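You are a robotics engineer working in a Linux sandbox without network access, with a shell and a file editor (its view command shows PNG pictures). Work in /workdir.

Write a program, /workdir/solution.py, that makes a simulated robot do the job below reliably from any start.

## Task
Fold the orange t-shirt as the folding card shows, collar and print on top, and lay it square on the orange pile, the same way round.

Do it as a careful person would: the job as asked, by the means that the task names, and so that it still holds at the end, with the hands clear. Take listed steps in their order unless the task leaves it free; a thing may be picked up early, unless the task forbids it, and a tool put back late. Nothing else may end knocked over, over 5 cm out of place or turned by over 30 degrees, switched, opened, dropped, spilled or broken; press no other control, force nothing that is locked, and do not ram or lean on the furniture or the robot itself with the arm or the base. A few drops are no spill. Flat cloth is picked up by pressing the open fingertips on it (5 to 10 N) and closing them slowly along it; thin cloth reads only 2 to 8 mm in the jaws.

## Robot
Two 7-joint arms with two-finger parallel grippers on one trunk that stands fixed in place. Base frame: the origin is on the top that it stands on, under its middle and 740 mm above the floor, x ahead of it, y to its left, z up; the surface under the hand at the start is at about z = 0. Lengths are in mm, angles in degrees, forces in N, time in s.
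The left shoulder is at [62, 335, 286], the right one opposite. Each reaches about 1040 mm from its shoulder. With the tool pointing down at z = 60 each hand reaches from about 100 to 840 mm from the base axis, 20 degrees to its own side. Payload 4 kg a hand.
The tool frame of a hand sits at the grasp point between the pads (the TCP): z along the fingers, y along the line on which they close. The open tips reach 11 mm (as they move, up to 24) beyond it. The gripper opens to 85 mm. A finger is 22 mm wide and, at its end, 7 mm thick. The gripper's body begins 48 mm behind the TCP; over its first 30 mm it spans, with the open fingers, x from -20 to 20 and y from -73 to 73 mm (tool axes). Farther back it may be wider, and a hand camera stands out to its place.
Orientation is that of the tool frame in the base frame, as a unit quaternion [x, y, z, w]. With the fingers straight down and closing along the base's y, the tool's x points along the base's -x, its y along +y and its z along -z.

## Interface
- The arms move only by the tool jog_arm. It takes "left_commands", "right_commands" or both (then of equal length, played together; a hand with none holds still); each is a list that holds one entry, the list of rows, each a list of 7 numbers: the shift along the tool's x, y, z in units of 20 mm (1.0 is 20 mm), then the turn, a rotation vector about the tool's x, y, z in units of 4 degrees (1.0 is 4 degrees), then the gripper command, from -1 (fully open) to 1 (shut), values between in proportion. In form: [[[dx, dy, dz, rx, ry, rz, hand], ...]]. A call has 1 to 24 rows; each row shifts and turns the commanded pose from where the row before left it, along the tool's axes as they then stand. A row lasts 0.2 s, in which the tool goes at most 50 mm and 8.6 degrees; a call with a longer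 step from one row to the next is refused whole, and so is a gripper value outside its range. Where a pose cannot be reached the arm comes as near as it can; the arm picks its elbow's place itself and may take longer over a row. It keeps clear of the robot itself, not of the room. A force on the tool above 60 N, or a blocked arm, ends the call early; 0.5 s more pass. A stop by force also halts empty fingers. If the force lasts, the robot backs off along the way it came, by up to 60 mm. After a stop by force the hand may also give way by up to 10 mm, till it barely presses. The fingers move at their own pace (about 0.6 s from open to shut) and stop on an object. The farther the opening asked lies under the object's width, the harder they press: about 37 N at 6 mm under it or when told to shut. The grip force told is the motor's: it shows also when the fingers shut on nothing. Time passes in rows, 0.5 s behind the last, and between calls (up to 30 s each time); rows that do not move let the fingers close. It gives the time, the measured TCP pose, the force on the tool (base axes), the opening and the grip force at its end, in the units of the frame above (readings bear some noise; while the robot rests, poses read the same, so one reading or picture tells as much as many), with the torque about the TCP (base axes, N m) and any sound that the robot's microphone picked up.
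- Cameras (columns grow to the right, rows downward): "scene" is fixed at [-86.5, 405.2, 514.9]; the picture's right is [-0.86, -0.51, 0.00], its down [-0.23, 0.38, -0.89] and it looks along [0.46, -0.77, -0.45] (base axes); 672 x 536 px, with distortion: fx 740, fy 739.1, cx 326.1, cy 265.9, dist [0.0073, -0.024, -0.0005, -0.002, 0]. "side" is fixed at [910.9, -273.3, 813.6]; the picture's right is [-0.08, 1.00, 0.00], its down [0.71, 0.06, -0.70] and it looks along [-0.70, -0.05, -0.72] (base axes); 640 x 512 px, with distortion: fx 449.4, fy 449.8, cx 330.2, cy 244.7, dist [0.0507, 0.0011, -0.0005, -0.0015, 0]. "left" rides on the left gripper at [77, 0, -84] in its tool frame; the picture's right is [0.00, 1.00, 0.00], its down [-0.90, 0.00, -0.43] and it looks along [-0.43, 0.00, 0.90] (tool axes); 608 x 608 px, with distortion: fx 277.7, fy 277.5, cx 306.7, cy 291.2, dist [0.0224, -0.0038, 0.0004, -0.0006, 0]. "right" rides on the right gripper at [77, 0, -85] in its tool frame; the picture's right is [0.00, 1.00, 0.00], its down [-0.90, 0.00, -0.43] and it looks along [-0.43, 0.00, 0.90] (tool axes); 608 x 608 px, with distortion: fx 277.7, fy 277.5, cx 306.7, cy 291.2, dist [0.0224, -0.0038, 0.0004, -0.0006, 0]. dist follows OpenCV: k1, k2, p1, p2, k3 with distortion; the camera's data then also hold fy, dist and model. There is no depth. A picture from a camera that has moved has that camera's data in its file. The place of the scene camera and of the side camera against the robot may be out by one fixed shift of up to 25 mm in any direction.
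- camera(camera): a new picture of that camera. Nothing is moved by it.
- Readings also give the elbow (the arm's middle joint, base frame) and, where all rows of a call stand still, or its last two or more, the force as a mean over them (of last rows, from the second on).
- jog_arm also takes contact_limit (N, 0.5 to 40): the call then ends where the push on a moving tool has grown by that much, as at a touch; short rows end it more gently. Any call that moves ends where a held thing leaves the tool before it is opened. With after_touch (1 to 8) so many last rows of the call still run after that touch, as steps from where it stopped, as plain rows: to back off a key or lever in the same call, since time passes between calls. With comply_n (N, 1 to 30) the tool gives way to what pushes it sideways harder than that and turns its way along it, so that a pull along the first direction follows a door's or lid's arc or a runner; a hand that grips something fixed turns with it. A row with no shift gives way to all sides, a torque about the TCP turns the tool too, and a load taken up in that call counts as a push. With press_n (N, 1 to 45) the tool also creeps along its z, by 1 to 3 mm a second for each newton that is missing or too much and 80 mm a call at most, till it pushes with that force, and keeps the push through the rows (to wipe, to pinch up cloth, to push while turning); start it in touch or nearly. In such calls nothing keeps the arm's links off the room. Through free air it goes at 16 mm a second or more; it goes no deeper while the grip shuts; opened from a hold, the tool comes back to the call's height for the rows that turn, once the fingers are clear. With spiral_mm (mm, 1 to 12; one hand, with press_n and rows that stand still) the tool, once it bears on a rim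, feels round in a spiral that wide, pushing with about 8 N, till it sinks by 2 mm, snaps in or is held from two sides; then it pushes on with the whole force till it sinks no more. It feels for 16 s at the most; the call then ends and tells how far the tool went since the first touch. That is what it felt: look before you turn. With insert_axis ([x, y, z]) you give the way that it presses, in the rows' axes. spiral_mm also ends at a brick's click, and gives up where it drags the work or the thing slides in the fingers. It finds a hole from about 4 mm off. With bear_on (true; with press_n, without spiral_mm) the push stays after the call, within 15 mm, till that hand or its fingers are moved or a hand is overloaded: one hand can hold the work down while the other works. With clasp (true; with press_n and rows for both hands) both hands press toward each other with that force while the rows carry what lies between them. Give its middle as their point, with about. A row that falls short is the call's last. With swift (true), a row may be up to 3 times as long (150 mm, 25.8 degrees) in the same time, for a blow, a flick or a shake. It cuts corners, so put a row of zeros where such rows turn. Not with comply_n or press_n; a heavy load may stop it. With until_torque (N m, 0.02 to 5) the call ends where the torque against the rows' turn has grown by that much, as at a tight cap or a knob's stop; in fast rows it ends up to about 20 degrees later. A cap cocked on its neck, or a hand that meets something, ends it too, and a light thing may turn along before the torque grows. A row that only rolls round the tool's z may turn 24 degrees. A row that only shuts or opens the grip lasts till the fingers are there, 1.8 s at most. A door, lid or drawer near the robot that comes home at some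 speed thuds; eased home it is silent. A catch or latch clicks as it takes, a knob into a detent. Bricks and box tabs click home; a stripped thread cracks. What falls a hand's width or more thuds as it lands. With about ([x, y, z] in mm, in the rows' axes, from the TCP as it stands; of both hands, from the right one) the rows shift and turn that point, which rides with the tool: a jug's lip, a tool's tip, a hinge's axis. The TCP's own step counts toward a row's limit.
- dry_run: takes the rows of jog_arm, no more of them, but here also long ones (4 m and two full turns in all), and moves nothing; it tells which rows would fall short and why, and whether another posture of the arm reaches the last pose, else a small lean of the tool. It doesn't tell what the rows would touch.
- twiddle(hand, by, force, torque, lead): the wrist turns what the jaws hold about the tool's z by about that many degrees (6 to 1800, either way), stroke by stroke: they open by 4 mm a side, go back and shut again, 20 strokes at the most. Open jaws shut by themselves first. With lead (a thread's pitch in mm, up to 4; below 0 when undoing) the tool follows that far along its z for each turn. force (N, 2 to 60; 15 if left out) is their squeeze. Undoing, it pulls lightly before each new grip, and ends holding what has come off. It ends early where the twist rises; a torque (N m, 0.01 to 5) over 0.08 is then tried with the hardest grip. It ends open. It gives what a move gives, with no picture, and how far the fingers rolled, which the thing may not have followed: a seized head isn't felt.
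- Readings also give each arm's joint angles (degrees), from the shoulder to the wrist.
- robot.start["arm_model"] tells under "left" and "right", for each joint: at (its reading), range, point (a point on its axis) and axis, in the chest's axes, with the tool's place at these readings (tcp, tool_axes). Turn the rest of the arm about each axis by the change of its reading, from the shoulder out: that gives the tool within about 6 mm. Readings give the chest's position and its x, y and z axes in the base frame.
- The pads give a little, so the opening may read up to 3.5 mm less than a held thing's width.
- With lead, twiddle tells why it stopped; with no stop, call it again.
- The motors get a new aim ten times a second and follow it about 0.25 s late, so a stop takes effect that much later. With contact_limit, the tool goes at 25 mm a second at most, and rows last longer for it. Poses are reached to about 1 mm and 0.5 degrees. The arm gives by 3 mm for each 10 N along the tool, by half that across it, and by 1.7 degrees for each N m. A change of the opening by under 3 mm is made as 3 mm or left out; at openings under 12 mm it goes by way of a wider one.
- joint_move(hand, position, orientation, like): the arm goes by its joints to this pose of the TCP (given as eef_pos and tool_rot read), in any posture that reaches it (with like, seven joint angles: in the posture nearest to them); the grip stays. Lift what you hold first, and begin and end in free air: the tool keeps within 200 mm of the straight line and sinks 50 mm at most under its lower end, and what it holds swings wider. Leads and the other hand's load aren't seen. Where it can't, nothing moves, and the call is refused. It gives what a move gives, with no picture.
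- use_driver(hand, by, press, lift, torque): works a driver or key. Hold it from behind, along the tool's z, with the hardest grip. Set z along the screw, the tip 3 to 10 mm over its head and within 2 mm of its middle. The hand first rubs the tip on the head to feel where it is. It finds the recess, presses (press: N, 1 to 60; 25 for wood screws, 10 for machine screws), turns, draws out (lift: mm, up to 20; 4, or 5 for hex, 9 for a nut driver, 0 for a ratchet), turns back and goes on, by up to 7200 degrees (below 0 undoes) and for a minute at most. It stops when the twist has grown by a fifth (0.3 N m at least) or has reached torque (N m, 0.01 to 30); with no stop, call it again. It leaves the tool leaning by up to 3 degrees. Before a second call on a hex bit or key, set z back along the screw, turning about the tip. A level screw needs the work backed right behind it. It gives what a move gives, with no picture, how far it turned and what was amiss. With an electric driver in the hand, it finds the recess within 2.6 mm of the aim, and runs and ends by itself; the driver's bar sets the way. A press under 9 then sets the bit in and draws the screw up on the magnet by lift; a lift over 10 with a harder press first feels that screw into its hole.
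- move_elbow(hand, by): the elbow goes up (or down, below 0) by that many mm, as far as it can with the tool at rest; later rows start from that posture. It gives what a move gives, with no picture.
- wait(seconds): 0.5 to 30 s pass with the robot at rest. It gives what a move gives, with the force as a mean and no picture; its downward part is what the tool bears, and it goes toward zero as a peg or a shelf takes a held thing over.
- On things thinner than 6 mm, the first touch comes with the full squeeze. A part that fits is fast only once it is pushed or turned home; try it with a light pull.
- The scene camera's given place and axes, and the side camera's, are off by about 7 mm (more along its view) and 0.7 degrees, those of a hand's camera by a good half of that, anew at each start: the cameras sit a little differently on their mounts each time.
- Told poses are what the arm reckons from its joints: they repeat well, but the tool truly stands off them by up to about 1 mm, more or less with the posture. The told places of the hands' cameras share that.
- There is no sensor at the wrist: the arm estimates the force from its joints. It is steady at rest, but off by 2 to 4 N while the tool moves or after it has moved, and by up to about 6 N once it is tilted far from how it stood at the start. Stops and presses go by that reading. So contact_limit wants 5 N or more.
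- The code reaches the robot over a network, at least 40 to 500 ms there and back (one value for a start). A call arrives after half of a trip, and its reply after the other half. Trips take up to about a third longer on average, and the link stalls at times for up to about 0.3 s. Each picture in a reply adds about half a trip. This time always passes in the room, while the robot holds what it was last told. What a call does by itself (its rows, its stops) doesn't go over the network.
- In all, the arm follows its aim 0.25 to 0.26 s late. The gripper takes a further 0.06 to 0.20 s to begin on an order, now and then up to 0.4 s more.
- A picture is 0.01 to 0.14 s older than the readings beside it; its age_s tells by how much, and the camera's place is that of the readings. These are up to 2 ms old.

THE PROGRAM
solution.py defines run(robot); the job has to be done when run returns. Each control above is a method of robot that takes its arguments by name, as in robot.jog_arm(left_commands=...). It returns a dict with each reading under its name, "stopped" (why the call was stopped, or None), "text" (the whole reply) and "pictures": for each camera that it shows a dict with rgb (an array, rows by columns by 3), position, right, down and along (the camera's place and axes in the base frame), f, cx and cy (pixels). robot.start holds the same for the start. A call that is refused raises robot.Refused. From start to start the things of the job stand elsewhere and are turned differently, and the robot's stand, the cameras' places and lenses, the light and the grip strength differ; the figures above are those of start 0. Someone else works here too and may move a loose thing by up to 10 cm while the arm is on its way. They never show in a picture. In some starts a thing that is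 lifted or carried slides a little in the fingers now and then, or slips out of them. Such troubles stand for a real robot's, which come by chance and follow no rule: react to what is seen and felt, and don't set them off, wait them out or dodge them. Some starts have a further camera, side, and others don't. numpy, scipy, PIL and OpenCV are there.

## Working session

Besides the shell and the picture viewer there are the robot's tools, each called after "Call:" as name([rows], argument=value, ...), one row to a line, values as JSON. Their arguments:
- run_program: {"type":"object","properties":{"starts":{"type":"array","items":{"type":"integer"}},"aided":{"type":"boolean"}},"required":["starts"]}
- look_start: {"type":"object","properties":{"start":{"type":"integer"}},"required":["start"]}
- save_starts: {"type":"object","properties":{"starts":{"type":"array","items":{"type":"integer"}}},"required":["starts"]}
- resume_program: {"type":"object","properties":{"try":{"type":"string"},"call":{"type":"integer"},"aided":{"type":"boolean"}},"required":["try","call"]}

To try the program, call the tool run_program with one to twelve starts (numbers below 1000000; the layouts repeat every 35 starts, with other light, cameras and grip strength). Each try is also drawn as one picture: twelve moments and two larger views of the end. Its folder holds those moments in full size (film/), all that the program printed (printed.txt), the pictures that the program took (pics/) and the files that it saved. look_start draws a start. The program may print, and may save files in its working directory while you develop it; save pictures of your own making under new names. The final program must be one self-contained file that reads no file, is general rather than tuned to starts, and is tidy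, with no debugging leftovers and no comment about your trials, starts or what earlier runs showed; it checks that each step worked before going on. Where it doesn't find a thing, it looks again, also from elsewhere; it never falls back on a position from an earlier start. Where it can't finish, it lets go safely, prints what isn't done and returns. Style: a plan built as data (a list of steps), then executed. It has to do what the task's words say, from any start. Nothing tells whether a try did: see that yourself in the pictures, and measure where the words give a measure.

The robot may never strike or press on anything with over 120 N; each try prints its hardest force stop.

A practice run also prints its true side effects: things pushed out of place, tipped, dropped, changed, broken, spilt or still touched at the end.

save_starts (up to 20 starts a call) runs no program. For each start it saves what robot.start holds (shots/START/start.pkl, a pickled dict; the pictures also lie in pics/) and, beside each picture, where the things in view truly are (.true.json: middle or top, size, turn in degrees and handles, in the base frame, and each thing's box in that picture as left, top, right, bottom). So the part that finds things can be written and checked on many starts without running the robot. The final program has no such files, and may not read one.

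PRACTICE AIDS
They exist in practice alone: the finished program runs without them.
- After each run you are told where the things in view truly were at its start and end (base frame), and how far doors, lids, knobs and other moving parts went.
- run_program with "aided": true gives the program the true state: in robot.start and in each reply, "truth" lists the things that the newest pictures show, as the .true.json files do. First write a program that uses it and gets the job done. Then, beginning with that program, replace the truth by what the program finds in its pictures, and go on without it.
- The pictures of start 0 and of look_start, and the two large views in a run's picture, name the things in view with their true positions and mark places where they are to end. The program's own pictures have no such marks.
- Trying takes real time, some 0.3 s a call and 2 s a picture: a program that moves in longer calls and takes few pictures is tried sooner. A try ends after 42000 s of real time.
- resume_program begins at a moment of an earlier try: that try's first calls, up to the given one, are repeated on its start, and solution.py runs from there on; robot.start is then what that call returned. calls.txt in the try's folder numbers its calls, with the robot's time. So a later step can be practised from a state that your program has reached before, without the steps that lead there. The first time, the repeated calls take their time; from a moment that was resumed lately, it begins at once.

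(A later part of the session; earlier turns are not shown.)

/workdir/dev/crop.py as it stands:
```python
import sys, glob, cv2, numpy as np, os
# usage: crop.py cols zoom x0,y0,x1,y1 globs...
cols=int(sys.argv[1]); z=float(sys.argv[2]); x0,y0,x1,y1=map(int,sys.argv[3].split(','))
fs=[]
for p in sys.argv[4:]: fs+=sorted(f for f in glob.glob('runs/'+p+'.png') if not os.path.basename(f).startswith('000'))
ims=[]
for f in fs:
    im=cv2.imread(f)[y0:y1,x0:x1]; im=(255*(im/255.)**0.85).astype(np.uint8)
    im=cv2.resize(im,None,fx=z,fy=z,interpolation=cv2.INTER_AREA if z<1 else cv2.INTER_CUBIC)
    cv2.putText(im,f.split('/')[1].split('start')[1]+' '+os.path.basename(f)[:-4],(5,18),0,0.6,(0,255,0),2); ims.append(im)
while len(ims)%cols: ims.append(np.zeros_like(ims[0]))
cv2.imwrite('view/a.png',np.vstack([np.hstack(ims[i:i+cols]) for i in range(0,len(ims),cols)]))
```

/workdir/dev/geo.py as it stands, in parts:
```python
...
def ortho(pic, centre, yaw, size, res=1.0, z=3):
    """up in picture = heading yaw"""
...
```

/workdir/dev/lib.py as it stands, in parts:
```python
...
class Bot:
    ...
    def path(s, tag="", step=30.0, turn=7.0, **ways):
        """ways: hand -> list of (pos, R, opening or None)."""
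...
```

Call:
run_program(starts=[9,44,79,114,149,184,219,254,289,324,359,394], aided=true)

```text
start 9: the program ran to its end; ended at 14 s after 10 calls; force stops 0; side effects: none; picture: runs/009_start9/film.png
truly, at the start (base frame, mm): orange t-shirt middle [432.0, 35.0, 2.0], its own corners (two of the hem, then the upper outer ends) [[193.0, -121.0, 2.0], [209.0, 212.0, 2.0], [559.0, 281.0, 3.0], [535.0, -223.0, 3.0]], the middle of its top edge [635.0, 25.0, 2.0], 100% lying open; folded orange t-shirt middle [295.0, -418.0, 52.0], turned -102.0 degrees; folded orange t-shirt middle [300.0, -421.0, 31.0], turned -101.0 degrees; tissue carton middle [680.0, 470.0, 40.0], turned -95.0 degrees; folded orange t-shirt middle [293.0, -424.0, 10.0], turned -104.0 degrees
truly, at the end (base frame, mm): orange t-shirt middle [435.0, 104.0, 4.0], its own corners (two of the hem, then the upper outer ends) [[202.0, 65.0, 18.0], [214.0, 248.0, 2.0], [564.0, 311.0, 2.0], [546.0, 131.0, 17.0]], the middle of its top edge [634.0, 54.0, 2.0], 77% lying open; tissue carton middle [680.0, 470.0, 40.0], turned -95.0 degrees
{'bite': 28, 'roll': 0, 'n': 6, 'gap': 10}
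[1] jog_arm over (8.9s) t=3.4 stop=None | l [ 211.  -111.8   25.1] F[0.1 0.3 3.6] o37.9 g0.6 j[ 44  53 -45 101  50  48  70] | r [ 513.8 -212.8   24.2] F[-0.4  0.1  4.2] o42.8 g0.8 j[ -4  48 -29 101  34  40 134]
[2] jog_arm close (75.4s) t=5.8 stop=None | l [212.  -93.9  26.3] F[-0.5 -1.4  6.1] o3.6 g27.0 j[ 42  52 -45 105  51  46  69] | r [ 515.4 -191.7   26.1] F[0.9 0.7 6.9] o3.2 g22.1 j[ -2  48 -29 100  33  41 132]
   TRUTH own [[0, -141, 2], [-1, 162, 2], [346, 248, 2], [347, -223, 11]] corners [[346, 248, 2], [-1, 162, 2], [0, -141, 2], [366, -209, 11]] neck [434, -4, 2] top 19.0 open 1.0 {'centre': [432.0, 31.0, 2.0]}
[5] jog_arm fold (99.7s) t=8.8 stop=None | l [216.9   7.3  31.8] F[ 0.8 -0.3  3.2] o3.6 g26.7 j[ 33  44 -44 122  54  37  66] | r [525.5  75.4  30.7] F[0.7 0.9 1.2] o3.2 g22.5 j[ 28  62 -30  65  30  61 118]
   TRUTH own [[0, -39, 8], [1, 164, 2], [346, 248, 2], [345, 45, 15]] corners [[346, 248, 2], [1, 164, 2], [-1, -83, 3], [428, -83, 10]] neck [433, -5, 2] top 24.0 open 0.76 {'centre': [433.0, 68.0, 4.0]}
[8] jog_arm release (28.0s) t=10.8 stop=None | l [219.7  67.4  99.2] F[-0.8  0.5 -0.4] o19.6 g0.1 j[ 17  33 -56 127  43  42  78] | r [528.2 134.8  99.2] F[1.  1.1 0.6] o20.4 g0.0 j[ 34  62 -31  47  28  76 120]
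[9] jog_arm look (2.9s) t=14.2 stop=None | l [516.  328.9 301.2] F[-1.8  0.4 -0.4] o85.3 g0.0 j[-40  40 -76  80  38  89 149] | r [391.4  36.7 279.7] F[0.2 0.  1.4] o85.3 g0.0 j[ 25  32 -39  76  20  79 114]
   TRUTH own [[0, 20, 18], [3, 203, 2], [350, 282, 2], [341, 102, 17]] corners [[350, 282, 2], [3, 203, 2], [-2, -44, 2], [427, -50, 9]] neck [432, 29, 2] top 19.0 open 0.77 {'centre': [435.0, 104.0, 4.0]}
wall 239.54864192008972

start 44: the program ran to its end; ended at 15 s after 10 calls; force stops 0; side effects: none; picture: runs/009_start44/film.png
truly, at the start (base frame, mm): orange t-shirt middle [432.0, 35.0, 2.0], its own corners (two of the hem, then the upper outer ends) [[193.0, -121.0, 2.0], [209.0, 212.0, 2.0], [559.0, 281.0, 3.0], [535.0, -223.0, 3.0]], the middle of its top edge [635.0, 25.0, 2.0], 100% lying open; tissue carton middle [680.0, 470.0, 40.0], turned -95.0 degrees; folded orange t-shirt middle [295.0, -418.0, 52.0], turned -102.0 degrees; folded orange t-shirt middle [300.0, -421.0, 31.0], turned -101.0 degrees; folded orange t-shirt middle [293.0, -424.0, 10.0], turned -104.0 degrees
truly, at the end (base frame, mm): orange t-shirt middle [434.0, 102.0, 4.0], its own corners (two of the hem, then the upper outer ends) [[204.0, 73.0, 18.0], [214.0, 248.0, 2.0], [561.0, 310.0, 2.0], [546.0, 132.0, 12.0]], the middle of its top edge [632.0, 53.0, 2.0], 77% lying open; tissue carton middle [680.0, 470.0, 40.0], turned -95.0 degrees
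{'bite': 20, 'roll': 0, 'n': 6, 'gap': 10}
[1] jog_arm over (9.7s) t=3.6 stop=None | l [ 210.6 -115.2   25.2] F[0.7 0.4 5.2] o30.4 g0.0 j[ 44  54 -46 100  50  49  70] | r [ 513.8 -216.1   24.9] F[0.8 0.7 5.8] o34.3 g0.8 j[ -5  48 -30 101  36  41 133]
[2] jog_arm close (63.8s) t=6.0 stop=None | l [ 211.5 -101.7   25.9] F[ 0.4 -2.3  6.2] o4.8 g4.4 j[ 42  53 -46 103  50  47  69] | r [ 515.  -200.5   25.9] F[-0.3 -1.4  7.3] o2.4 g24.6 j[ -4  48 -30 100  35  41 131]
   TRUTH own [[-2, -150, 1], [-2, 162, 2], [345, 249, 2], [345, -234, 10]] corners [[345, 249, 2], [-2, 162, 2], [-2, -150, 1], [354, -236, 4]] neck [433, -3, 2] top 11.0 open 1.0 {'centre': [431.0, 32.0, 2.0]}
[5] jog_arm fold (75.2s) t=9.1 stop=None | l [217.1  15.1  31.8] F[ 1.7 -1.7  1.6] o5.3 g5.1 j[ 33  44 -44 123  55  36  65] | r [525.9  83.8  30.2] F[-0.6 -0.2  0.2] o2.4 g24.5 j[ 28  63 -31  63  31  63 118]
   TRUTH own [[0, -34, 6], [0, 165, 2], [346, 249, 2], [344, 51, 14]] corners [[346, 249, 2], [0, 165, 2], [-2, -81, 2], [427, -85, 5]] neck [432, -4, 2] top 23.0 open 0.77 {'centre': [433.0, 68.0, 4.0]}
[8] jog_arm release (36.1s) t=11.4 stop=None | l [219.9  75.7  98.5] F[ 1.2  1.7 -1. ] o20.0 g0.0 j[ 17  32 -56 129  44  41  78] | r [528.5 143.4  98.6] F[ 0.5 -0.4  0.9] o19.6 g0.0 j[ 35  64 -32  45  29  78 120]
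[9] jog_arm look (3.4s) t=14.8 stop=None | l [515.7 330.1 300.1] F[ 0.4 -0.2 -1.2] o85.1 g0.1 j[-39  40 -76  80  38  89 149] | r [391.5  35.3 279.6] F[-0.5  0.1  0.3] o85.1 g0.0 j[ 24  32 -40  76  20  79 113]
   TRUTH own [[2, 28, 18], [3, 203, 2], [347, 281, 2], [341, 103, 12]] corners [[347, 281, 2], [3, 203, 2], [-4, -42, 2], [425, -55, 5]] neck [430, 28, 2] top 19.0 open 0.77 {'centre': [434.0, 102.0, 4.0]}
wall 210.1145486831665

start 79: the program ran to its end; ended at 16 s after 10 calls; force stops 0; side effects: none; picture: runs/009_start79/film.png
truly, at the start (base frame, mm): orange t-shirt middle [432.0, 35.0, 2.0], its own corners (two of the hem, then the upper outer ends) [[193.0, -121.0, 2.0], [209.0, 212.0, 2.0], [559.0, 281.0, 3.0], [535.0, -223.0, 3.0]], the middle of its top edge [635.0, 25.0, 2.0], 100% lying open; folded orange t-shirt middle [295.0, -418.0, 52.0], turned -102.0 degrees; folded orange t-shirt middle [300.0, -421.0, 31.0], turned -101.0 degrees; folded orange t-shirt middle [293.0, -424.0, 10.0], turned -104.0 degrees; tissue carton middle [680.0, 470.0, 40.0], turned -95.0 degrees; folding card middle [596.0, -557.0, 133.0], turned -92.0 degrees
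truly, at the end (base frame, mm): orange t-shirt middle [435.0, 103.0, 4.0], its own corners (two of the hem, then the upper outer ends) [[203.0, 68.0, 19.0], [215.0, 249.0, 2.0], [563.0, 310.0, 2.0], [547.0, 125.0, 17.0]], the middle of its top edge [633.0, 52.0, 2.0], 77% lying open; tissue carton middle [680.0, 470.0, 40.0], turned -95.0 degrees
{'bite': 28, 'roll': 4, 'n': 6, 'gap': 10}
[1] jog_arm over (7.6s) t=3.5 stop=None | l [ 210.8 -112.4   24.9] F[-1.3  0.3  0.5] o38.0 g0.2 j[ 55  49 -27  97  31  46  85] | r [ 512.6 -213.2   24.2] F[ 0.8 -1.   0.9] o42.3 g0.1 j[-16  53 -45 102  47  44 125]
[2] jog_arm close (61.8s) t=5.9 stop=None | l [212.7 -95.5  25.9] F[-1.  -1.4  5.5] o3.5 g40.6 j[ 54  47 -27 101  31  43  85] | r [ 515.6 -193.    25.6] F[-0.3 -3.8  6.7] o2.3 g31.6 j[-13  53 -45 100  47  45 124]
   TRUTH own [[1, -140, 4], [-1, 158, 2], [344, 246, 2], [346, -229, 11]] corners [[344, 246, 2], [-1, 158, 2], [1, -140, 4], [358, -220, 4]] neck [433, -6, 2] top 20.0 open 1.0 {'centre': [431.0, 29.0, 3.0]}
[5] jog_arm fold (79.9s) t=9.3 stop=None | l [217.1   7.3  31.5] F[-3.3  2.1  2.3] o3.5 g40.8 j[ 46  38 -26 122  36  28  84] | r [525.4  75.4  30.7] F[-0.6 -0.6  1.5] o2.3 g31.0 j[ 23  64 -42  65  42  64 112]
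   TRUTH own [[0, -38, 10], [-1, 163, 2], [345, 246, 1], [344, 40, 16]] corners [[345, 246, 1], [-1, 163, 2], [-2, -81, 3], [426, -89, 5]] neck [431, -7, 2] top 25.0 open 0.76 {'centre': [432.0, 66.0, 4.0]}
[8] jog_arm release (39.3s) t=11.9 stop=None | l [218.8  68.2  99.5] F[-3.6  0.9  2.1] o19.7 g0.1 j[ 30  26 -37 128  28  35  94] | r [527.9 135.8  98.7] F[ 2.3 -1.4 -0.1] o19.7 g0.0 j[ 31  65 -43  48  39  78 115]
[9] jog_arm look (3.1s) t=15.4 stop=None | l [515.8 329.7 298.1] F[-2.   0.5  0.3] o85.3 g0.1 j[-24  25 -37  81  15  79 169] | r [391.9  37.1 279.7] F[-0.5 -0.1 -1. ] o85.3 g0.0 j[ 19  36 -53  75  28  82 107]
   TRUTH own [[1, 23, 19], [4, 204, 2], [349, 281, 2], [342, 96, 17]] corners [[349, 281, 2], [4, 204, 2], [-3, -41, 2], [425, -55, 6]] neck [431, 27, 2] top 19.0 open 0.77 {'centre': [435.0, 103.0, 4.0]}
wall 223.84425282478333

start 114: the program ran to its end; ended at 16 s after 10 calls; force stops 0; side effects: none; picture: runs/009_start114/film.png
truly, at the start (base frame, mm): orange t-shirt middle [432.0, 35.0, 2.0], its own corners (two of the hem, then the upper outer ends) [[193.0, -121.0, 2.0], [209.0, 212.0, 2.0], [559.0, 281.0, 3.0], [535.0, -223.0, 3.0]], the middle of its top edge [635.0, 25.0, 2.0], 100% lying open; folded orange t-shirt middle [295.0, -418.0, 52.0], turned -102.0 degrees; folded orange t-shirt middle [300.0, -421.0, 31.0], turned -101.0 degrees; folded orange t-shirt middle [293.0, -424.0, 10.0], turned -104.0 degrees
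truly, at the end (base frame, mm): orange t-shirt middle [434.0, 99.0, 4.0], its own corners (two of the hem, then the upper outer ends) [[206.0, 63.0, 14.0], [213.0, 244.0, 2.0], [563.0, 308.0, 2.0], [548.0, 128.0, 10.0]], the middle of its top edge [632.0, 50.0, 2.0], 77% lying open; tissue carton middle [680.0, 470.0, 40.0], turned -95.0 degrees
{'bite': 20, 'roll': 4, 'n': 6, 'gap': 10}
[1] jog_arm over (8.0s) t=3.2 stop=None | l [ 210.7 -116.7   26.6] F[ 0.9 -1.7 -1.7] o29.6 g0.1 j[ 55  49 -28  96  32  47  84] | r [ 512.6 -218.3   25.6] F[ 0.9 -1.2  1.7] o34.4 g0.0 j[ -7  47 -28 102  28  37 141]
[2] jog_arm close (64.9s) t=5.8 stop=None | l [ 212.2 -103.8   26.1] F[ 1.6 -1.7  6.1] o3.2 g5.3 j[ 54  48 -28  99  32  44  84] | r [ 514.6 -200.8   25.6] F[-1.6 -0.2  7.3] o4.0 g4.5 j[ -5  47 -28 102  28  37 139]
   TRUTH own [[1, -148, 1], [-2, 160, 2], [345, 247, 2], [346, -231, 11]] corners [[345, 247, 2], [-2, 160, 2], [2, -149, 9], [353, -233, 5]] neck [433, -5, 2] top 15.0 open 1.0 {'centre': [431.0, 30.0, 2.0]}
[5] jog_arm fold (76.1s) t=9.6 stop=None | l [217.1  15.9  30.5] F[ 0.8 -1.2 -0.6] o3.2 g4.8 j[ 44  38 -27 123  37  28  83] | r [525.9  84.1  31.8] F[0.5 1.  2.5] o4.0 g4.5 j[ 29  61 -28  64  27  61 120]
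   TRUTH own [[0, -30, 6], [0, 163, 2], [346, 247, 2], [345, 54, 17]] corners [[346, 247, 2], [0, 163, 2], [-1, -85, 2], [427, -87, 5]] neck [432, -6, 2] top 20.0 open 0.77 {'centre': [433.0, 66.0, 4.0]}
[8] jog_arm release (25.5s) t=12.7 stop=None | l [219.6  76.2  98.1] F[ 2.2  0.1 -2.3] o20.0 g0.0 j[ 28  26 -39 129  29  35  94] | r [528.3 143.1  99.2] F[0.4 0.5 0. ] o20.0 g0.1 j[ 36  63 -28  46  26  76 121]
[9] jog_arm look (2.6s) t=15.7 stop=None | l [514.2 331.3 300.6] F[ 0.4 -0.5 -0.4] o85.2 g0.1 j[-26  25 -39  81  16  79 169] | r [391.1  37.5 280.4] F[ 2.3  1.  -1.2] o85.2 g0.1 j[ 28  31 -34  76  17  79 115]
   TRUTH own [[4, 18, 14], [3, 199, 2], [349, 279, 2], [343, 99, 10]] corners [[349, 279, 2], [3, 199, 2], [-3, -46, 2], [425, -57, 5]] neck [430, 25, 2] top 19.0 open 0.77 {'centre': [434.0, 99.0, 4.0]}
wall 222.88554096221924

start 149: the program ran to its end; ended at 16 s after 10 calls; force stops 0; side effects: none; picture: runs/009_start149/film.png
truly, at the start (base frame, mm): orange t-shirt middle [432.0, 35.0, 2.0], its own corners (two of the hem, then the upper outer ends) [[193.0, -121.0, 2.0], [209.0, 212.0, 2.0], [559.0, 281.0, 3.0], [535.0, -223.0, 3.0]], the middle of its top edge [635.0, 25.0, 2.0], 100% lying open; folded orange t-shirt middle [295.0, -418.0, 52.0], turned -102.0 degrees; folded orange t-shirt middle [300.0, -421.0, 31.0], turned -101.0 degrees; folded orange t-shirt middle [293.0, -424.0, 10.0], turned -104.0 degrees; folding card middle [596.0, -557.0, 133.0], turned -92.0 degrees
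truly, at the end (base frame, mm): orange t-shirt middle [433.0, 105.0, 4.0], its own corners (two of the hem, then the upper outer ends) [[205.0, 70.0, 22.0], [211.0, 250.0, 2.0], [561.0, 315.0, 2.0], [548.0, 128.0, 11.0]], the middle of its top edge [631.0, 57.0, 2.0], 77% lying open; tissue carton middle [680.0, 470.0, 40.0], turned -95.0 degrees
{'bite': 14, 'roll': 5, 'n': 4, 'gap': 10}
[1] jog_arm over (8.1s) t=3.1 stop=None | l [ 211.5 -120.4   25.8] F[-0.6 -0.1  0.9] o24.4 g0.1 j[ 57  50 -26  94  28  48  87] | r [ 512.8 -221.4   26.2] F[ 0.1 -0.3  1.6] o28.0 g0.1 j[-17  52 -45 102  45  43 128]
[2] jog_arm close (51.9s) t=5.2 stop=None | l [ 212.2 -109.7   25.4] F[-1.  -1.2  7.5] o2.0 g18.6 j[ 56  48 -26  97  29  46  87] | r [ 514.4 -208.1   26.7] F[ 0.3 -2.   5.7] o2.0 g14.5 j[-15  52 -44 102  46  42 126]
   TRUTH own [[2, -154, 8], [-3, 161, 2], [343, 248, 2], [349, -239, 5]] corners [[343, 248, 2], [-3, 161, 2], [2, -154, 8], [349, -239, 5]] neck [432, -4, 2] top 12.0 open 1.0 {'centre': [430.0, 31.0, 2.0]}
[5] jog_arm fold (74.2s) t=9.1 stop=None | l [217.9  20.5  31.8] F[-1.8 -1.   1.6] o2.0 g18.1 j[ 46  37 -24 124  35  26  86] | r [526.6  90.6  30.3] F[ 0.7 -0.5  1. ] o2.0 g14.3 j[ 26  66 -41  61  40  67 113]
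   TRUTH own [[2, -24, 15], [-2, 165, 2], [344, 248, 2], [344, 56, 11]] corners [[344, 248, 2], [-2, 165, 2], [-3, -80, 3], [424, -87, 4]] neck [429, -4, 2] top 20.0 open 0.77 {'centre': [430.0, 67.0, 4.0]}
[8] jog_arm release (42.2s) t=11.9 stop=None | l [221.   81.1  98.7] F[-0.9 -0.8 -0.4] o20.0 g0.0 j[ 30  24 -34 130  26  33  98] | r [529.3 150.   98.2] F[-0.4 -0.4 -0.9] o20.0 g0.0 j[ 34  67 -41  42  38  81 117]
[9] jog_arm look (3.3s) t=15.5 stop=None | l [515.6 328.8 298.9] F[-0.5 -0.6  0.5] o85.3 g0.0 j[-22  25 -35  81  14  79 170] | r [390.8  35.2 279.4] F[ 0.1 -0.8  0.4] o85.3 g0.0 j[ 19  35 -52  76  27  81 108]
   TRUTH own [[3, 25, 22], [0, 205, 2], [347, 286, 2], [343, 99, 11]] corners [[347, 286, 2], [0, 205, 2], [-4, -38, 2], [423, -50, 4]] neck [429, 32, 2] top 22.0 open 0.77 {'centre': [433.0, 105.0, 4.0]}
wall 224.18076944351196

start 184: the program ran to its end; ended at 14 s after 10 calls; force stops 0; side effects: none; picture: runs/009_start184/film.png
truly, at the start (base frame, mm): orange t-shirt middle [432.0, 35.0, 2.0], its own corners (two of the hem, then the upper outer ends) [[193.0, -121.0, 2.0], [209.0, 212.0, 2.0], [559.0, 281.0, 3.0], [535.0, -223.0, 3.0]], the middle of its top edge [635.0, 25.0, 2.0], 100% lying open; folded orange t-shirt middle [295.0, -418.0, 52.0], turned -102.0 degrees; folded orange t-shirt middle [300.0, -421.0, 31.0], turned -101.0 degrees; folded orange t-shirt middle [293.0, -424.0, 10.0], turned -104.0 degrees; folding card middle [596.0, -557.0, 133.0], turned -92.0 degrees; tissue carton middle [680.0, 470.0, 40.0], turned -95.0 degrees
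truly, at the end (base frame, mm): orange t-shirt middle [431.0, 33.0, 3.0], its own corners (two of the hem, then the upper outer ends) [[195.0, -124.0, 2.0], [207.0, 206.0, 2.0], [556.0, 277.0, 2.0], [512.0, -144.0, 42.0]], the middle of its top edge [633.0, 22.0, 2.0], 100% lying open; tissue carton middle [680.0, 470.0, 40.0], turned -95.0 degrees
{'bite': 10, 'roll': 6, 'n': 4, 'gap': 10}
[1] jog_arm over (11.1s) t=3.5 stop=None | l [ 210.7 -122.6   26.6] F[-1.3 -0.5 -0.7] o20.1 g0.2 j[ 53  52 -33  93  35  52  82] | r [ 512.3 -223.8   26.5] F[-0.6 -1.1  0.6] o24.4 g0.1 j[-18  52 -44 103  44  41 130]
[2] jog_arm close (47.7s) t=5.5 stop=None | l [ 211.2 -114.4   25.9] F[-0.8 -1.4  5.7] o0.0 g34.6 j[ 53  51 -33  95  35  51  81] | r [ 514.3 -211.8   26. ] F[-0.4 -0.1  8.4] o1.7 g42.9 j[-16  52 -43 103  44  41 129]
   TRUTH own [[1, -165, 1], [-2, 161, 2], [344, 248, 2], [348, -243, 5]] corners [[344, 248, 2], [-2, 161, 2], [1, -165, 1], [355, -237, 1]] neck [433, -3, 2] top 9.0 open 1.0 {'centre': [431.0, 31.0, 2.0]}
[5] jog_arm fold (29.8s) t=7.4 stop=stopped in row 3 (left hand): the held thing left the tool; the commanded pose is now the measured one | l [214.1 -80.6  62.6] F[-1.6  0.2 -0.8] o0.0 g34.9 j[ 48  45 -36 101  34  50  83] | r [ 515.6 -145.   112.2] F[0.5 0.  0.6] o1.7 g43.2 j[ -9  46 -49  94  36  55 127]
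   TRUTH own [[2, -170, 2], [-2, 161, 2], [344, 248, 2], [345, -178, 91]] corners [[344, 248, 2], [-2, 161, 2], [2, -170, 2], [396, -164, 13]] neck [433, -3, 2] top 94.0 open 1.0 {'centre': [431.0, 33.0, 6.0]}
[8] jog_arm release (32.9s) t=9.8 stop=None | l [216.8 -19.8 130.9] F[-1.1 -0.2 -0.1] o20.1 g0.1 j[ 38  33 -42 108  28  54  88] | r [518.9 -85.  180.3] F[ 0.7  0.2 -1. ] o19.5 g0.0 j[ -2  44 -51  83  32  66 125]
[9] jog_arm look (3.1s) t=13.4 stop=None | l [514.3 329.4 300. ] F[-0.4  0.5  0.6] o85.1 g0.0 j[-27  26 -42  81  18  79 167] | r [390.   35.9 279.7] F[ 1.4 -0.4 -0.6] o85.1 g0.1 j[ 19  35 -51  76  27  81 108]
   TRUTH own [[2, -170, 2], [-2, 161, 2], [344, 248, 2], [320, -175, 42]] corners [[344, 248, 2], [-2, 161, 2], [2, -170, 2], [381, -187, 13]] neck [433, -3, 2] top 42.0 open 1.0 {'centre': [431.0, 33.0, 3.0]}
wall 146.5482838153839

start 219: the program ran to its end; ended at 15 s after 10 calls; force stops 0; side effects: none; picture: runs/009_start219/film.png
truly, at the start (base frame, mm): orange t-shirt middle [432.0, 35.0, 2.0], its own corners (two of the hem, then the upper outer ends) [[193.0, -121.0, 2.0], [209.0, 212.0, 2.0], [559.0, 281.0, 3.0], [535.0, -223.0, 3.0]], the middle of its top edge [635.0, 25.0, 2.0], 100% lying open; folded orange t-shirt middle [295.0, -418.0, 52.0], turned -102.0 degrees; folded orange t-shirt middle [300.0, -421.0, 31.0], turned -101.0 degrees; folded orange t-shirt middle [293.0, -424.0, 10.0], turned -104.0 degrees; tissue carton middle [680.0, 470.0, 40.0], turned -95.0 degrees; folding card middle [596.0, -557.0, 133.0], turned -92.0 degrees
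truly, at the end (base frame, mm): orange t-shirt middle [434.0, 112.0, 4.0], its own corners (two of the hem, then the upper outer ends) [[207.0, 57.0, 21.0], [212.0, 259.0, 2.0], [562.0, 321.0, 2.0], [546.0, 127.0, 14.0]], the middle of its top edge [632.0, 64.0, 2.0], 78% lying open; tissue carton middle [680.0, 470.0, 40.0], turned -95.0 degrees
{'bite': 20, 'roll': 8, 'n': 6, 'gap': 10}
[1] jog_arm over (9.1s) t=3.4 stop=None | l [ 210.9 -118.    26.7] F[1.2 0.4 0.5] o29.5 g0.1 j[ 54  52 -32  91  34  55  82] | r [ 512.6 -219.2   26.7] F[ 0.3 -0.4  0.1] o33.5 g0.1 j[-16  50 -38 103  35  37 138]
[2] jog_arm close (48.7s) t=5.8 stop=None | l [ 212.4 -103.9   25.3] F[-0.2 -3.3  7. ] o2.0 g32.7 j[ 53  51 -32  94  35  53  82] | r [ 514.6 -201.8   25.2] F[ 0.5 -3.2  6.3] o2.0 g32.6 j[-13  50 -38 103  35  37 136]
   TRUTH own [[1, -146, 5], [0, 167, 2], [346, 252, 2], [348, -231, 2]] corners [[346, 252, 2], [0, 167, 2], [1, -146, 5], [348, -231, 2]] neck [434, -1, 2] top 13.0 open 1.0 {'centre': [432.0, 35.0, 2.0]}
[5] jog_arm fold (73.6s) t=8.9 stop=None | l [217.1  14.   32.1] F[-0.8 -0.8  0.5] o1.5 g32.7 j[ 41  39 -31 123  41  30  79] | r [526.9  83.3  30.5] F[0.9 0.9 1.7] o2.0 g32.7 j[ 27  63 -34  63  34  63 116]
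   TRUTH own [[6, -36, 7], [2, 174, 2], [348, 251, 1], [347, 51, 9]] corners [[348, 251, 1], [2, 174, 2], [-1, -67, 12], [423, -85, 4]] neck [431, -2, 2] top 21.0 open 0.77 {'centre': [432.0, 71.0, 4.0]}
[8] jog_arm release (41.5s) t=11.4 stop=None | l [219.5  74.7  99.1] F[ 1.3 -0.9  0.2] o19.5 g0.0 j[ 25  27 -43 129  32  36  91] | r [529.6 142.9 100.1] F[ 1.7 -0.2  0.7] o20.0 g0.0 j[ 34  64 -34  45  31  78 119]
[9] jog_arm look (3.5s) t=14.8 stop=None | l [515.6 329.3 300. ] F[ 0.3 -1.2  0.8] o85.2 g0.1 j[-30  28 -49  81  21  80 164] | r [390.9  36.3 277.9] F[ 1.4 -0.9  0.7] o85.2 g0.1 j[ 24  33 -42  76  22  80 112]
   TRUTH own [[5, 12, 21], [1, 214, 2], [348, 292, 2], [341, 98, 14]] corners [[348, 292, 2], [1, 214, 2], [-4, -30, 8], [424, -43, 3]] neck [430, 39, 2] top 22.0 open 0.78 {'centre': [434.0, 112.0, 4.0]}
wall 199.9206326007843

start 254: the program ran to its end; ended at 16 s after 10 calls; force stops 0; side effects: none; picture: runs/009_start254/film.png
truly, at the start (base frame, mm): orange t-shirt middle [432.0, 35.0, 2.0], its own corners (two of the hem, then the upper outer ends) [[193.0, -121.0, 2.0], [209.0, 212.0, 2.0], [559.0, 281.0, 3.0], [535.0, -223.0, 3.0]], the middle of its top edge [635.0, 25.0, 2.0], 100% lying open; folded orange t-shirt middle [295.0, -418.0, 52.0], turned -102.0 degrees; folded orange t-shirt middle [300.0, -421.0, 31.0], turned -101.0 degrees; folded orange t-shirt middle [293.0, -424.0, 10.0], turned -104.0 degrees; folding card middle [596.0, -557.0, 133.0], turned -92.0 degrees; tissue carton middle [680.0, 470.0, 40.0], turned -95.0 degrees
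truly, at the end (base frame, mm): orange t-shirt middle [438.0, 102.0, 4.0], its own corners (two of the hem, then the upper outer ends) [[205.0, 5.0, 7.0], [213.0, 245.0, 2.0], [562.0, 318.0, 2.0], [547.0, 128.0, 10.0]], the middle of its top edge [638.0, 62.0, 2.0], 79% lying open; tissue carton middle [680.0, 470.0, 40.0], turned -95.0 degrees
{'bite': 14, 'roll': 10, 'n': 4, 'gap': 10}
[1] jog_arm over (8.8s) t=3.8 stop=None | l [ 211.1 -122.7   28.1] F[ 0.5 -0.2 -0.1] o23.8 g0.1 j[ 49  59 -46  88  45  65  74] | r [ 511.9 -223.8   27.5] F[ 1.5 -0.2 -1.8] o28.4 g0.1 j[-19  50 -40 104  35  36 139]
[2] jog_arm close (49.4s) t=6.5 stop=None | l [ 212.5 -110.1   25.2] F[ 0.4 -0.7  7.4] o0.0 g8.7 j[ 48  58 -46  91  46  63  73] | r [ 514.1 -208.4   25.8] F[-0.3  0.1  4.7] o2.2 g19.8 j[-17  51 -40 103  35  36 138]
   TRUTH own [[1, -155, 1], [0, 167, 2], [346, 252, 2], [346, -235, 1]] corners [[346, 252, 2], [0, 167, 2], [1, -155, 1], [346, -235, 1]] neck [433, 0, 2] top 12.0 open 1.0 {'centre': [432.0, 36.0, 2.0]}
[5] jog_arm fold (64.9s) t=10.0 stop=None | l [218.   19.6  30.5] F[ 1.  -0.5 -0.5] o0.0 g8.9 j[ 32  44 -45 124  56  36  65] | r [526.9  88.9  30. ] F[2.2 0.6 1. ] o2.5 g19.3 j[ 27  64 -35  62  34  64 116]
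   TRUTH own [[6, -76, 7], [1, 166, 2], [346, 254, 2], [346, 58, 8]] corners [[430, -79, 2], [346, 254, 2], [1, 166, 2], [9, -105, 9]] neck [434, 2, 2] top 23.0 open 0.78 {'centre': [436.0, 67.0, 4.0]}
[8] jog_arm release (45.2s) t=12.8 stop=None | l [220.7  80.   98.6] F[-0.1 -0.4 -0.2] o20.2 g0.1 j[ 15  32 -58 129  44  41  79] | r [529.9 149.   98.5] F[-0.8  0.4 -1.3] o20.2 g0.1 j[ 35  65 -35  43  32  79 118]
[9] jog_arm look (2.8s) t=15.7 stop=None | l [514.8 332.3 299. ] F[-0.2  0.   0.1] o85.3 g0.1 j[-40  40 -77  80  39  89 149] | r [391.2  36.6 280. ] F[ 0.3  0.3 -1.3] o85.3 g0.2 j[ 23  33 -44  76  22  80 111]
   TRUTH own [[6, -40, 7], [3, 200, 2], [348, 289, 2], [342, 99, 10]] corners [[432, -44, 2], [348, 289, 2], [3, 200, 2], [9, -70, 10]] neck [436, 37, 2] top 23.0 open 0.79 {'centre': [438.0, 102.0, 4.0]}
wall 202.81597089767456

start 289: the program ran to its end; ended at 17 s after 10 calls; force stops 0; side effects: none; picture: runs/009_start289/film.png
truly, at the start (base frame, mm): orange t-shirt middle [432.0, 35.0, 2.0], its own corners (two of the hem, then the upper outer ends) [[193.0, -121.0, 2.0], [209.0, 212.0, 2.0], [559.0, 281.0, 3.0], [535.0, -223.0, 3.0]], the middle of its top edge [635.0, 25.0, 2.0], 100% lying open; folded orange t-shirt middle [295.0, -418.0, 52.0], turned -102.0 degrees; folded orange t-shirt middle [300.0, -421.0, 31.0], turned -101.0 degrees; folded orange t-shirt middle [293.0, -424.0, 10.0], turned -104.0 degrees
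truly, at the end (base frame, mm): orange t-shirt middle [433.0, 104.0, 4.0], its own corners (two of the hem, then the upper outer ends) [[202.0, 57.0, 11.0], [207.0, 243.0, 2.0], [557.0, 314.0, 2.0], [544.0, 136.0, 12.0]], the middle of its top edge [632.0, 58.0, 2.0], 77% lying open; tissue carton middle [680.0, 470.0, 40.0], turned -95.0 degrees
{'bite': 20, 'roll': 4, 'n': 2, 'gap': 10}
[1] jog_arm over (7.6s) t=3.3 stop=None | l [ 211.5 -117.6   25.6] F[-0.2 -2.3 -0.7] o29.7 g0.2 j[ 53  50 -32  96  34  48  82] | r [ 513.  -217.4   25.4] F[-2.  -2.2 -0.4] o34.3 g0.1 j[-17  53 -46 102  48  45 125]
[2] jog_arm close (43.0s) t=5.2 stop=None | l [ 212.9 -102.5   25.5] F[ 0.4 -2.7  4.2] o2.4 g22.2 j[ 52  49 -31  99  35  46  81] | r [ 515.  -201.    25.6] F[-1.3 -3.3  7.1] o2.4 g22.5 j[-15  54 -46 101  48  45 124]
   TRUTH own [[2, -146, 1], [-3, 156, 2], [342, 245, 2], [343, -233, 14]] corners [[369, -211, 4], [342, 245, 2], [-3, 156, 2], [2, -146, 1]] neck [432, -7, 2] top 15.0 open 1.0 {'centre': [430.0, 28.0, 2.0]}
[5] jog_arm fold (79.6s) t=9.3 stop=None | l [216.4  13.7  31.3] F[ 0.9 -1.4  0.3] o2.4 g22.9 j[ 42  39 -30 123  40  28  80] | r [525.2  83.6  29. ] F[-0.3 -0.6  0.7] o2.4 g23.0 j[ 24  66 -43  63  42  66 112]
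   TRUTH own [[0, -31, 7], [-2, 158, 2], [343, 245, 2], [341, 52, 17]] corners [[343, 245, 2], [-2, 158, 2], [-2, -90, 4], [426, -88, 7]] neck [430, -7, 2] top 25.0 open 0.76 {'centre': [431.0, 64.0, 4.0]}
[8] jog_arm release (43.0s) t=12.7 stop=None | l [219.5  74.3  99.2] F[-0.5 -2.5  1.7] o20.5 g0.0 j[ 25  27 -42 129  31  35  92] | r [528.  143.5  97.3] F[-0.5  1.2  0.9] o19.7 g0.1 j[ 32  66 -43  45  39  80 116]
[9] jog_arm look (3.5s) t=16.3 stop=None | l [515.3 328.8 300.6] F[-0.4 -1.6  0.2] o85.3 g0.1 j[-29  27 -46  81  20  81 165] | r [391.3  36.6 279.8] F[-0.2 -1.  -2. ] o85.3 g0.1 j[ 19  36 -53  75  28  82 107]
   TRUTH own [[0, 12, 11], [-3, 198, 2], [343, 285, 2], [338, 107, 12]] corners [[343, 285, 2], [-3, 198, 2], [-1, -50, 5], [427, -48, 6]] neck [430, 33, 2] top 24.0 open 0.77 {'centre': [433.0, 104.0, 4.0]}
wall 229.5691921710968

start 324: the program ran to its end; ended at 16 s after 10 calls; force stops 0; side effects: none; picture: runs/009_start324/film.png
truly, at the start (base frame, mm): orange t-shirt middle [432.0, 35.0, 2.0], its own corners (two of the hem, then the upper outer ends) [[193.0, -121.0, 2.0], [209.0, 212.0, 2.0], [559.0, 281.0, 3.0], [535.0, -223.0, 3.0]], the middle of its top edge [635.0, 25.0, 2.0], 100% lying open; folded orange t-shirt middle [295.0, -418.0, 52.0], turned -102.0 degrees; folded orange t-shirt middle [300.0, -421.0, 31.0], turned -101.0 degrees; folded orange t-shirt middle [293.0, -424.0, 10.0], turned -104.0 degrees
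truly, at the end (base frame, mm): orange t-shirt middle [439.0, 96.0, 4.0], its own corners (two of the hem, then the upper outer ends) [[210.0, -10.0, 6.0], [208.0, 227.0, 2.0], [554.0, 316.0, 2.0], [546.0, 132.0, 12.0]], the middle of its top edge [640.0, 63.0, 2.0], 78% lying open; tissue carton middle [680.0, 470.0, 40.0], turned -95.0 degrees
{'bite': 14, 'roll': 3, 'n': 6, 'gap': 25}
[1] jog_arm over (7.7s) t=3.1 stop=None | l [ 211.2 -127.6   25. ] F[-0.6 -0.9  0.4] o38.9 g0.6 j[ 57  49 -25  95  28  45  87] | r [ 512.2 -228.1   24.2] F[-0.4 -1.3 -0.5] o43.5 g0.1 j[-14  51 -40 102  42  42 130]
[2] jog_arm close (56.3s) t=5.6 stop=None | l [ 211.9 -109.8   25.6] F[ 0.3 -3.2  6.6] o0.0 g19.3 j[ 56  47 -25  99  29  43  87] | r [ 514.5 -207.5   26. ] F[-0.4 -2.4  6.8] o2.7 g3.4 j[-12  51 -40 102  42  42 128]
   TRUTH own [[1, -164, 1], [-1, 160, 2], [345, 247, 2], [348, -239, 5]] corners [[345, 247, 2], [-1, 160, 2], [1, -164, 1], [354, -233, 1]] neck [435, -4, 2] top 11.0 open 1.0 {'centre': [432.0, 30.0, 2.0]}
[5] jog_arm fold (66.4s) t=9.2 stop=None | l [216.8  21.5  31.5] F[-0.1 -1.1 -0.7] o0.0 g19.2 j[ 46  37 -23 124  34  26  86] | r [524.9  90.1  29.7] F[ 0.6 -0.4  2.3] o1.9 g28.1 j[ 26  65 -38  62  38  65 114]
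   TRUTH own [[8, -82, 6], [1, 158, 2], [345, 251, 2], [345, 59, 11]] corners [[431, -81, 5], [345, 251, 2], [1, 158, 2], [12, -109, 12]] neck [435, 0, 2] top 24.0 open 0.78 {'centre': [436.0, 65.0, 4.0]}
[8] jog_arm release (41.5s) t=11.8 stop=None | l [219.9  81.7  98.7] F[ 1.3 -1.7 -1.3] o20.0 g0.0 j[ 30  24 -34 130  25  33  99] | r [527.3 150.5  98.7] F[ 0.1 -0.6 -1.7] o20.0 g0.1 j[ 34  66 -39  43  35  79 117]
[9] jog_arm look (3.6s) t=15.3 stop=None | l [514.9 329.7 301. ] F[-1.  -2.3 -0.5] o85.3 g0.1 j[-22  24 -33  81  13  78 171] | r [391.9  35.8 279.1] F[ 0.1 -0.3  0. ] o85.3 g0.0 j[ 21  34 -48  76  25  81 110]
   TRUTH own [[12, -55, 6], [-2, 182, 2], [340, 287, 2], [341, 103, 12]] corners [[437, -43, 4], [340, 287, 2], [-2, 182, 2], [16, -83, 12]] neck [438, 38, 2] top 24.0 open 0.78 {'centre': [439.0, 96.0, 4.0]}
wall 210.21202206611633

start 359: the program ran to its end; ended at 16 s after 10 calls; force stops 0; side effects: none; picture: runs/009_start359/film.png
truly, at the start (base frame, mm): orange t-shirt middle [432.0, 35.0, 2.0], its own corners (two of the hem, then the upper outer ends) [[193.0, -121.0, 2.0], [209.0, 212.0, 2.0], [559.0, 281.0, 3.0], [535.0, -223.0, 3.0]], the middle of its top edge [635.0, 25.0, 2.0], 100% lying open; tissue carton middle [680.0, 470.0, 40.0], turned -95.0 degrees; folded orange t-shirt middle [295.0, -418.0, 52.0], turned -102.0 degrees; folded orange t-shirt middle [300.0, -421.0, 31.0], turned -101.0 degrees; folded orange t-shirt middle [293.0, -424.0, 10.0], turned -104.0 degrees
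truly, at the end (base frame, mm): orange t-shirt middle [435.0, 64.0, 4.0], its own corners (two of the hem, then the upper outer ends) [[203.0, -36.0, 7.0], [208.0, 203.0, 2.0], [557.0, 279.0, 2.0], [546.0, 99.0, 12.0]], the middle of its top edge [635.0, 25.0, 2.0], 78% lying open; tissue carton middle [680.0, 470.0, 40.0], turned -95.0 degrees
{'bite': 14, 'roll': 0, 'n': 6, 'gap': 25}
[1] jog_arm over (9.8s) t=3.6 stop=None | l [ 210.9 -126.6   24.4] F[-2.8 -0.9  4.3] o39.3 g0.2 j[ 48  52 -39  98  43  46  75] | r [ 512.3 -226.9   24.1] F[-1.2 -1.2  1.7] o43.2 g0.7 j[ -7  48 -31 102  37  40 132]
[2] jog_arm close (59.6s) t=6.0 stop=None | l [ 211.7 -108.1   25.7] F[-1.5 -1.9  7.3] o0.0 g17.4 j[ 46  50 -39 102  44  44  75] | r [ 514.3 -206.6   26.2] F[-0.4 -3.1  5.6] o2.3 g6.8 j[ -5  48 -32 100  36  42 131]
   TRUTH own [[0, -166, 1], [-2, 159, 2], [344, 247, 2], [347, -238, 5]] corners [[344, 247, 2], [-2, 159, 2], [0, -166, 1], [354, -233, 1]] neck [433, -4, 2] top 10.0 open 1.0 {'centre': [431.0, 30.0, 2.0]}
[5] jog_arm fold (73.2s) t=9.6 stop=None | l [217.3  20.2  31.4] F[-1.3 -0.6 -0.4] o0.0 g17.3 j[ 37  40 -36 124  49  31  72] | r [525.8  89.9  31.8] F[-0.4  0.   0.7] o2.3 g6.2 j[ 28  63 -33  62  32  63 117]
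   TRUTH own [[7, -81, 7], [0, 158, 2], [344, 249, 2], [345, 58, 12]] corners [[430, -82, 6], [344, 249, 2], [0, 158, 2], [10, -109, 13]] neck [435, -1, 2] top 24.0 open 0.77 {'centre': [436.0, 64.0, 4.0]}
[8] jog_arm release (27.5s) t=12.4 stop=None | l [219.4  80.1  99.5] F[-1.9 -1.2 -0.7] o20.0 g0.1 j[ 20  29 -50 130  38  37  85] | r [529.1 149.3  98.3] F[ 0.   0.1 -1.5] o20.4 g0.1 j[ 35  64 -33  43  30  78 120]
[9] jog_arm look (3.3s) t=15.8 stop=None | l [514.2 329.9 301.7] F[-0.6 -3.   0. ] o85.2 g0.0 j[-37  33 -64  81  30  84 157] | r [390.1  37.1 280.5] F[-0.8 -0.9 -1. ] o85.2 g0.1 j[ 24  32 -41  76  21  80 112]
   TRUTH own [[6, -81, 7], [0, 158, 2], [345, 250, 2], [342, 70, 12]] corners [[430, -81, 5], [345, 250, 2], [0, 158, 2], [10, -109, 12]] neck [434, 0, 2] top 24.0 open 0.78 {'centre': [435.0, 64.0, 4.0]}
wall 189.07471561431885

start 394: the program ran to its end; ended at 15 s after 10 calls; force stops 0; side effects: none; picture: runs/009_start394/film.png
truly, at the start (base frame, mm): orange t-shirt middle [432.0, 35.0, 2.0], its own corners (two of the hem, then the upper outer ends) [[193.0, -121.0, 2.0], [209.0, 212.0, 2.0], [559.0, 281.0, 3.0], [535.0, -223.0, 3.0]], the middle of its top edge [635.0, 25.0, 2.0], 100% lying open; folded orange t-shirt middle [295.0, -418.0, 52.0], turned -102.0 degrees; folded orange t-shirt middle [300.0, -421.0, 31.0], turned -101.0 degrees; folded orange t-shirt middle [293.0, -424.0, 10.0], turned -104.0 degrees; folding card middle [596.0, -557.0, 133.0], turned -92.0 degrees; tissue carton middle [680.0, 470.0, 40.0], turned -95.0 degrees
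truly, at the end (base frame, mm): orange t-shirt middle [434.0, 96.0, 4.0], its own corners (two of the hem, then the upper outer ends) [[204.0, 53.0, 11.0], [213.0, 243.0, 2.0], [562.0, 306.0, 2.0], [549.0, 122.0, 12.0]], the middle of its top edge [632.0, 48.0, 2.0], 78% lying open; tissue carton middle [680.0, 470.0, 40.0], turned -95.0 degrees
{'bite': 20, 'roll': 6, 'n': 3, 'gap': 5}
[1] jog_arm over (8.6s) t=3.5 stop=None | l [ 210.9 -114.8   26.8] F[-0.3  0.2  0. ] o25.6 g0.0 j[ 46  57 -47  94  48  59  72] | r [ 512.  -216.    26.1] F[0.8 0.6 1.1] o29.2 g0.0 j[-14  50 -38 103  38  39 134]
[2] jog_arm close (55.3s) t=5.8 stop=None | l [ 211.5 -103.2   26.1] F[-0.8 -3.1  6.3] o2.5 g15.1 j[ 45  56 -47  97  48  56  71] | r [ 513.9 -200.4   25.7] F[0.6 0.3 7. ] o2.9 g5.5 j[-12  50 -38 102  38  39 132]
   TRUTH own [[1, -147, 1], [-3, 161, 2], [344, 248, 2], [347, -230, 6]] corners [[344, 248, 2], [-3, 161, 2], [1, -147, 10], [347, -230, 6]] neck [433, -4, 2] top 15.0 open 1.0 {'centre': [430.0, 31.0, 2.0]}
[5] jog_arm fold (69.2s) t=8.9 stop=None | l [216.9  14.6  32. ] F[ 0.2 -0.8  1.1] o2.5 g14.8 j[ 32  45 -46 122  55  38  65] | r [527.   83.1  31.5] F[0.  0.  0.6] o2.9 g5.5 j[ 26  63 -36  63  35  64 116]
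   TRUTH own [[1, -30, 7], [-2, 161, 2], [344, 248, 2], [341, 49, 18]] corners [[344, 248, 2], [-2, 161, 2], [-1, -93, 12], [428, -85, 4]] neck [432, -3, 2] top 23.0 open 0.77 {'centre': [432.0, 65.0, 4.0]}
[8] jog_arm release (37.5s) t=11.3 stop=None | l [220.5  75.   99.9] F[-0.1 -1.4 -0.6] o20.5 g0.0 j[ 16  33 -58 128  44  42  78] | r [529.7 142.2 100.4] F[ 0.3  0.9 -1.3] o19.4 g0.1 j[ 34  64 -36  45  33  78 118]
[9] jog_arm look (3.3s) t=14.7 stop=None | l [515.3 330.2 299. ] F[-0.5  0.5 -0.1] o85.3 g0.0 j[-40  41 -78  81  40  89 148] | r [390.5  37.2 279.9] F[ 1.4  0.9 -0.4] o85.3 g0.0 j[ 23  33 -44  75  23  81 111]
   TRUTH own [[3, 8, 11], [3, 198, 2], [348, 277, 2], [344, 93, 12]] corners [[348, 277, 2], [3, 198, 2], [-2, -58, 11], [425, -60, 4]] neck [430, 23, 2] top 22.0 open 0.78 {'centre': [434.0, 96.0, 4.0]}
wall 200.25761246681213
```

```bash
cd /workdir; cat > dev/tops.py <<'E'
import sys; sys.path.insert(0,'dev')
from geo import *
import re,os
# usage: tops.py run name cols  cx cy yaw h w res [z]
run,name,cols=sys.argv[1],sys.argv[2],int(sys.argv[3]); cx,cy,yaw,h,w,res=map(float,sys.argv[4:10]); z=float(sys.argv[10]) if len(sys.argv)>10 else 4
ims=[]
for d in sorted(glob.glob(f'runs/{run}_start*'),key=lambda d:int(d.split('start')[1])):
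    if not os.path.exists(f'{d}/{name}.pkl'): continue
    p=pickle.load(open(f'{d}/{name}.pkl','rb'))
    im=ortho(p,(cx,cy),yaw,(h,w),res,z)[:,:,::-1].astype(float)
    g=im[...,2]; m=(im[...,2]>1.6*im[...,0])&(g>40)
    if m.any(): im=np.clip(im*170/np.median(g[m]),0,255)
    im=im.astype(np.uint8).copy()
    cv2.putText(im,d.split('start')[1],(5,20),0,0.7,(0,128,0),2); ims.append(im)
while len(ims)%cols: ims.append(np.zeros_like(ims[0]))
cv2.imwrite('view/a.png',np.vstack([np.hstack(ims[i:i+cols]) for i in range(0,len(ims),cols)]))
E
python3 dev/tops.py 009 top 6 420 60 -3 480 260 0.8; cp view/a.png view/b.png;  python3 dev/crop.py 6 1.6 210,210,400,370 '009_start9/pics/*_left' '009_start44/pics/*_left' '009_start114/pics/*_left' '009_start149/pics/*_left' '009_start219/pics/*_left' '009_start394/pics/*_left'
```

```text
(no output)
```

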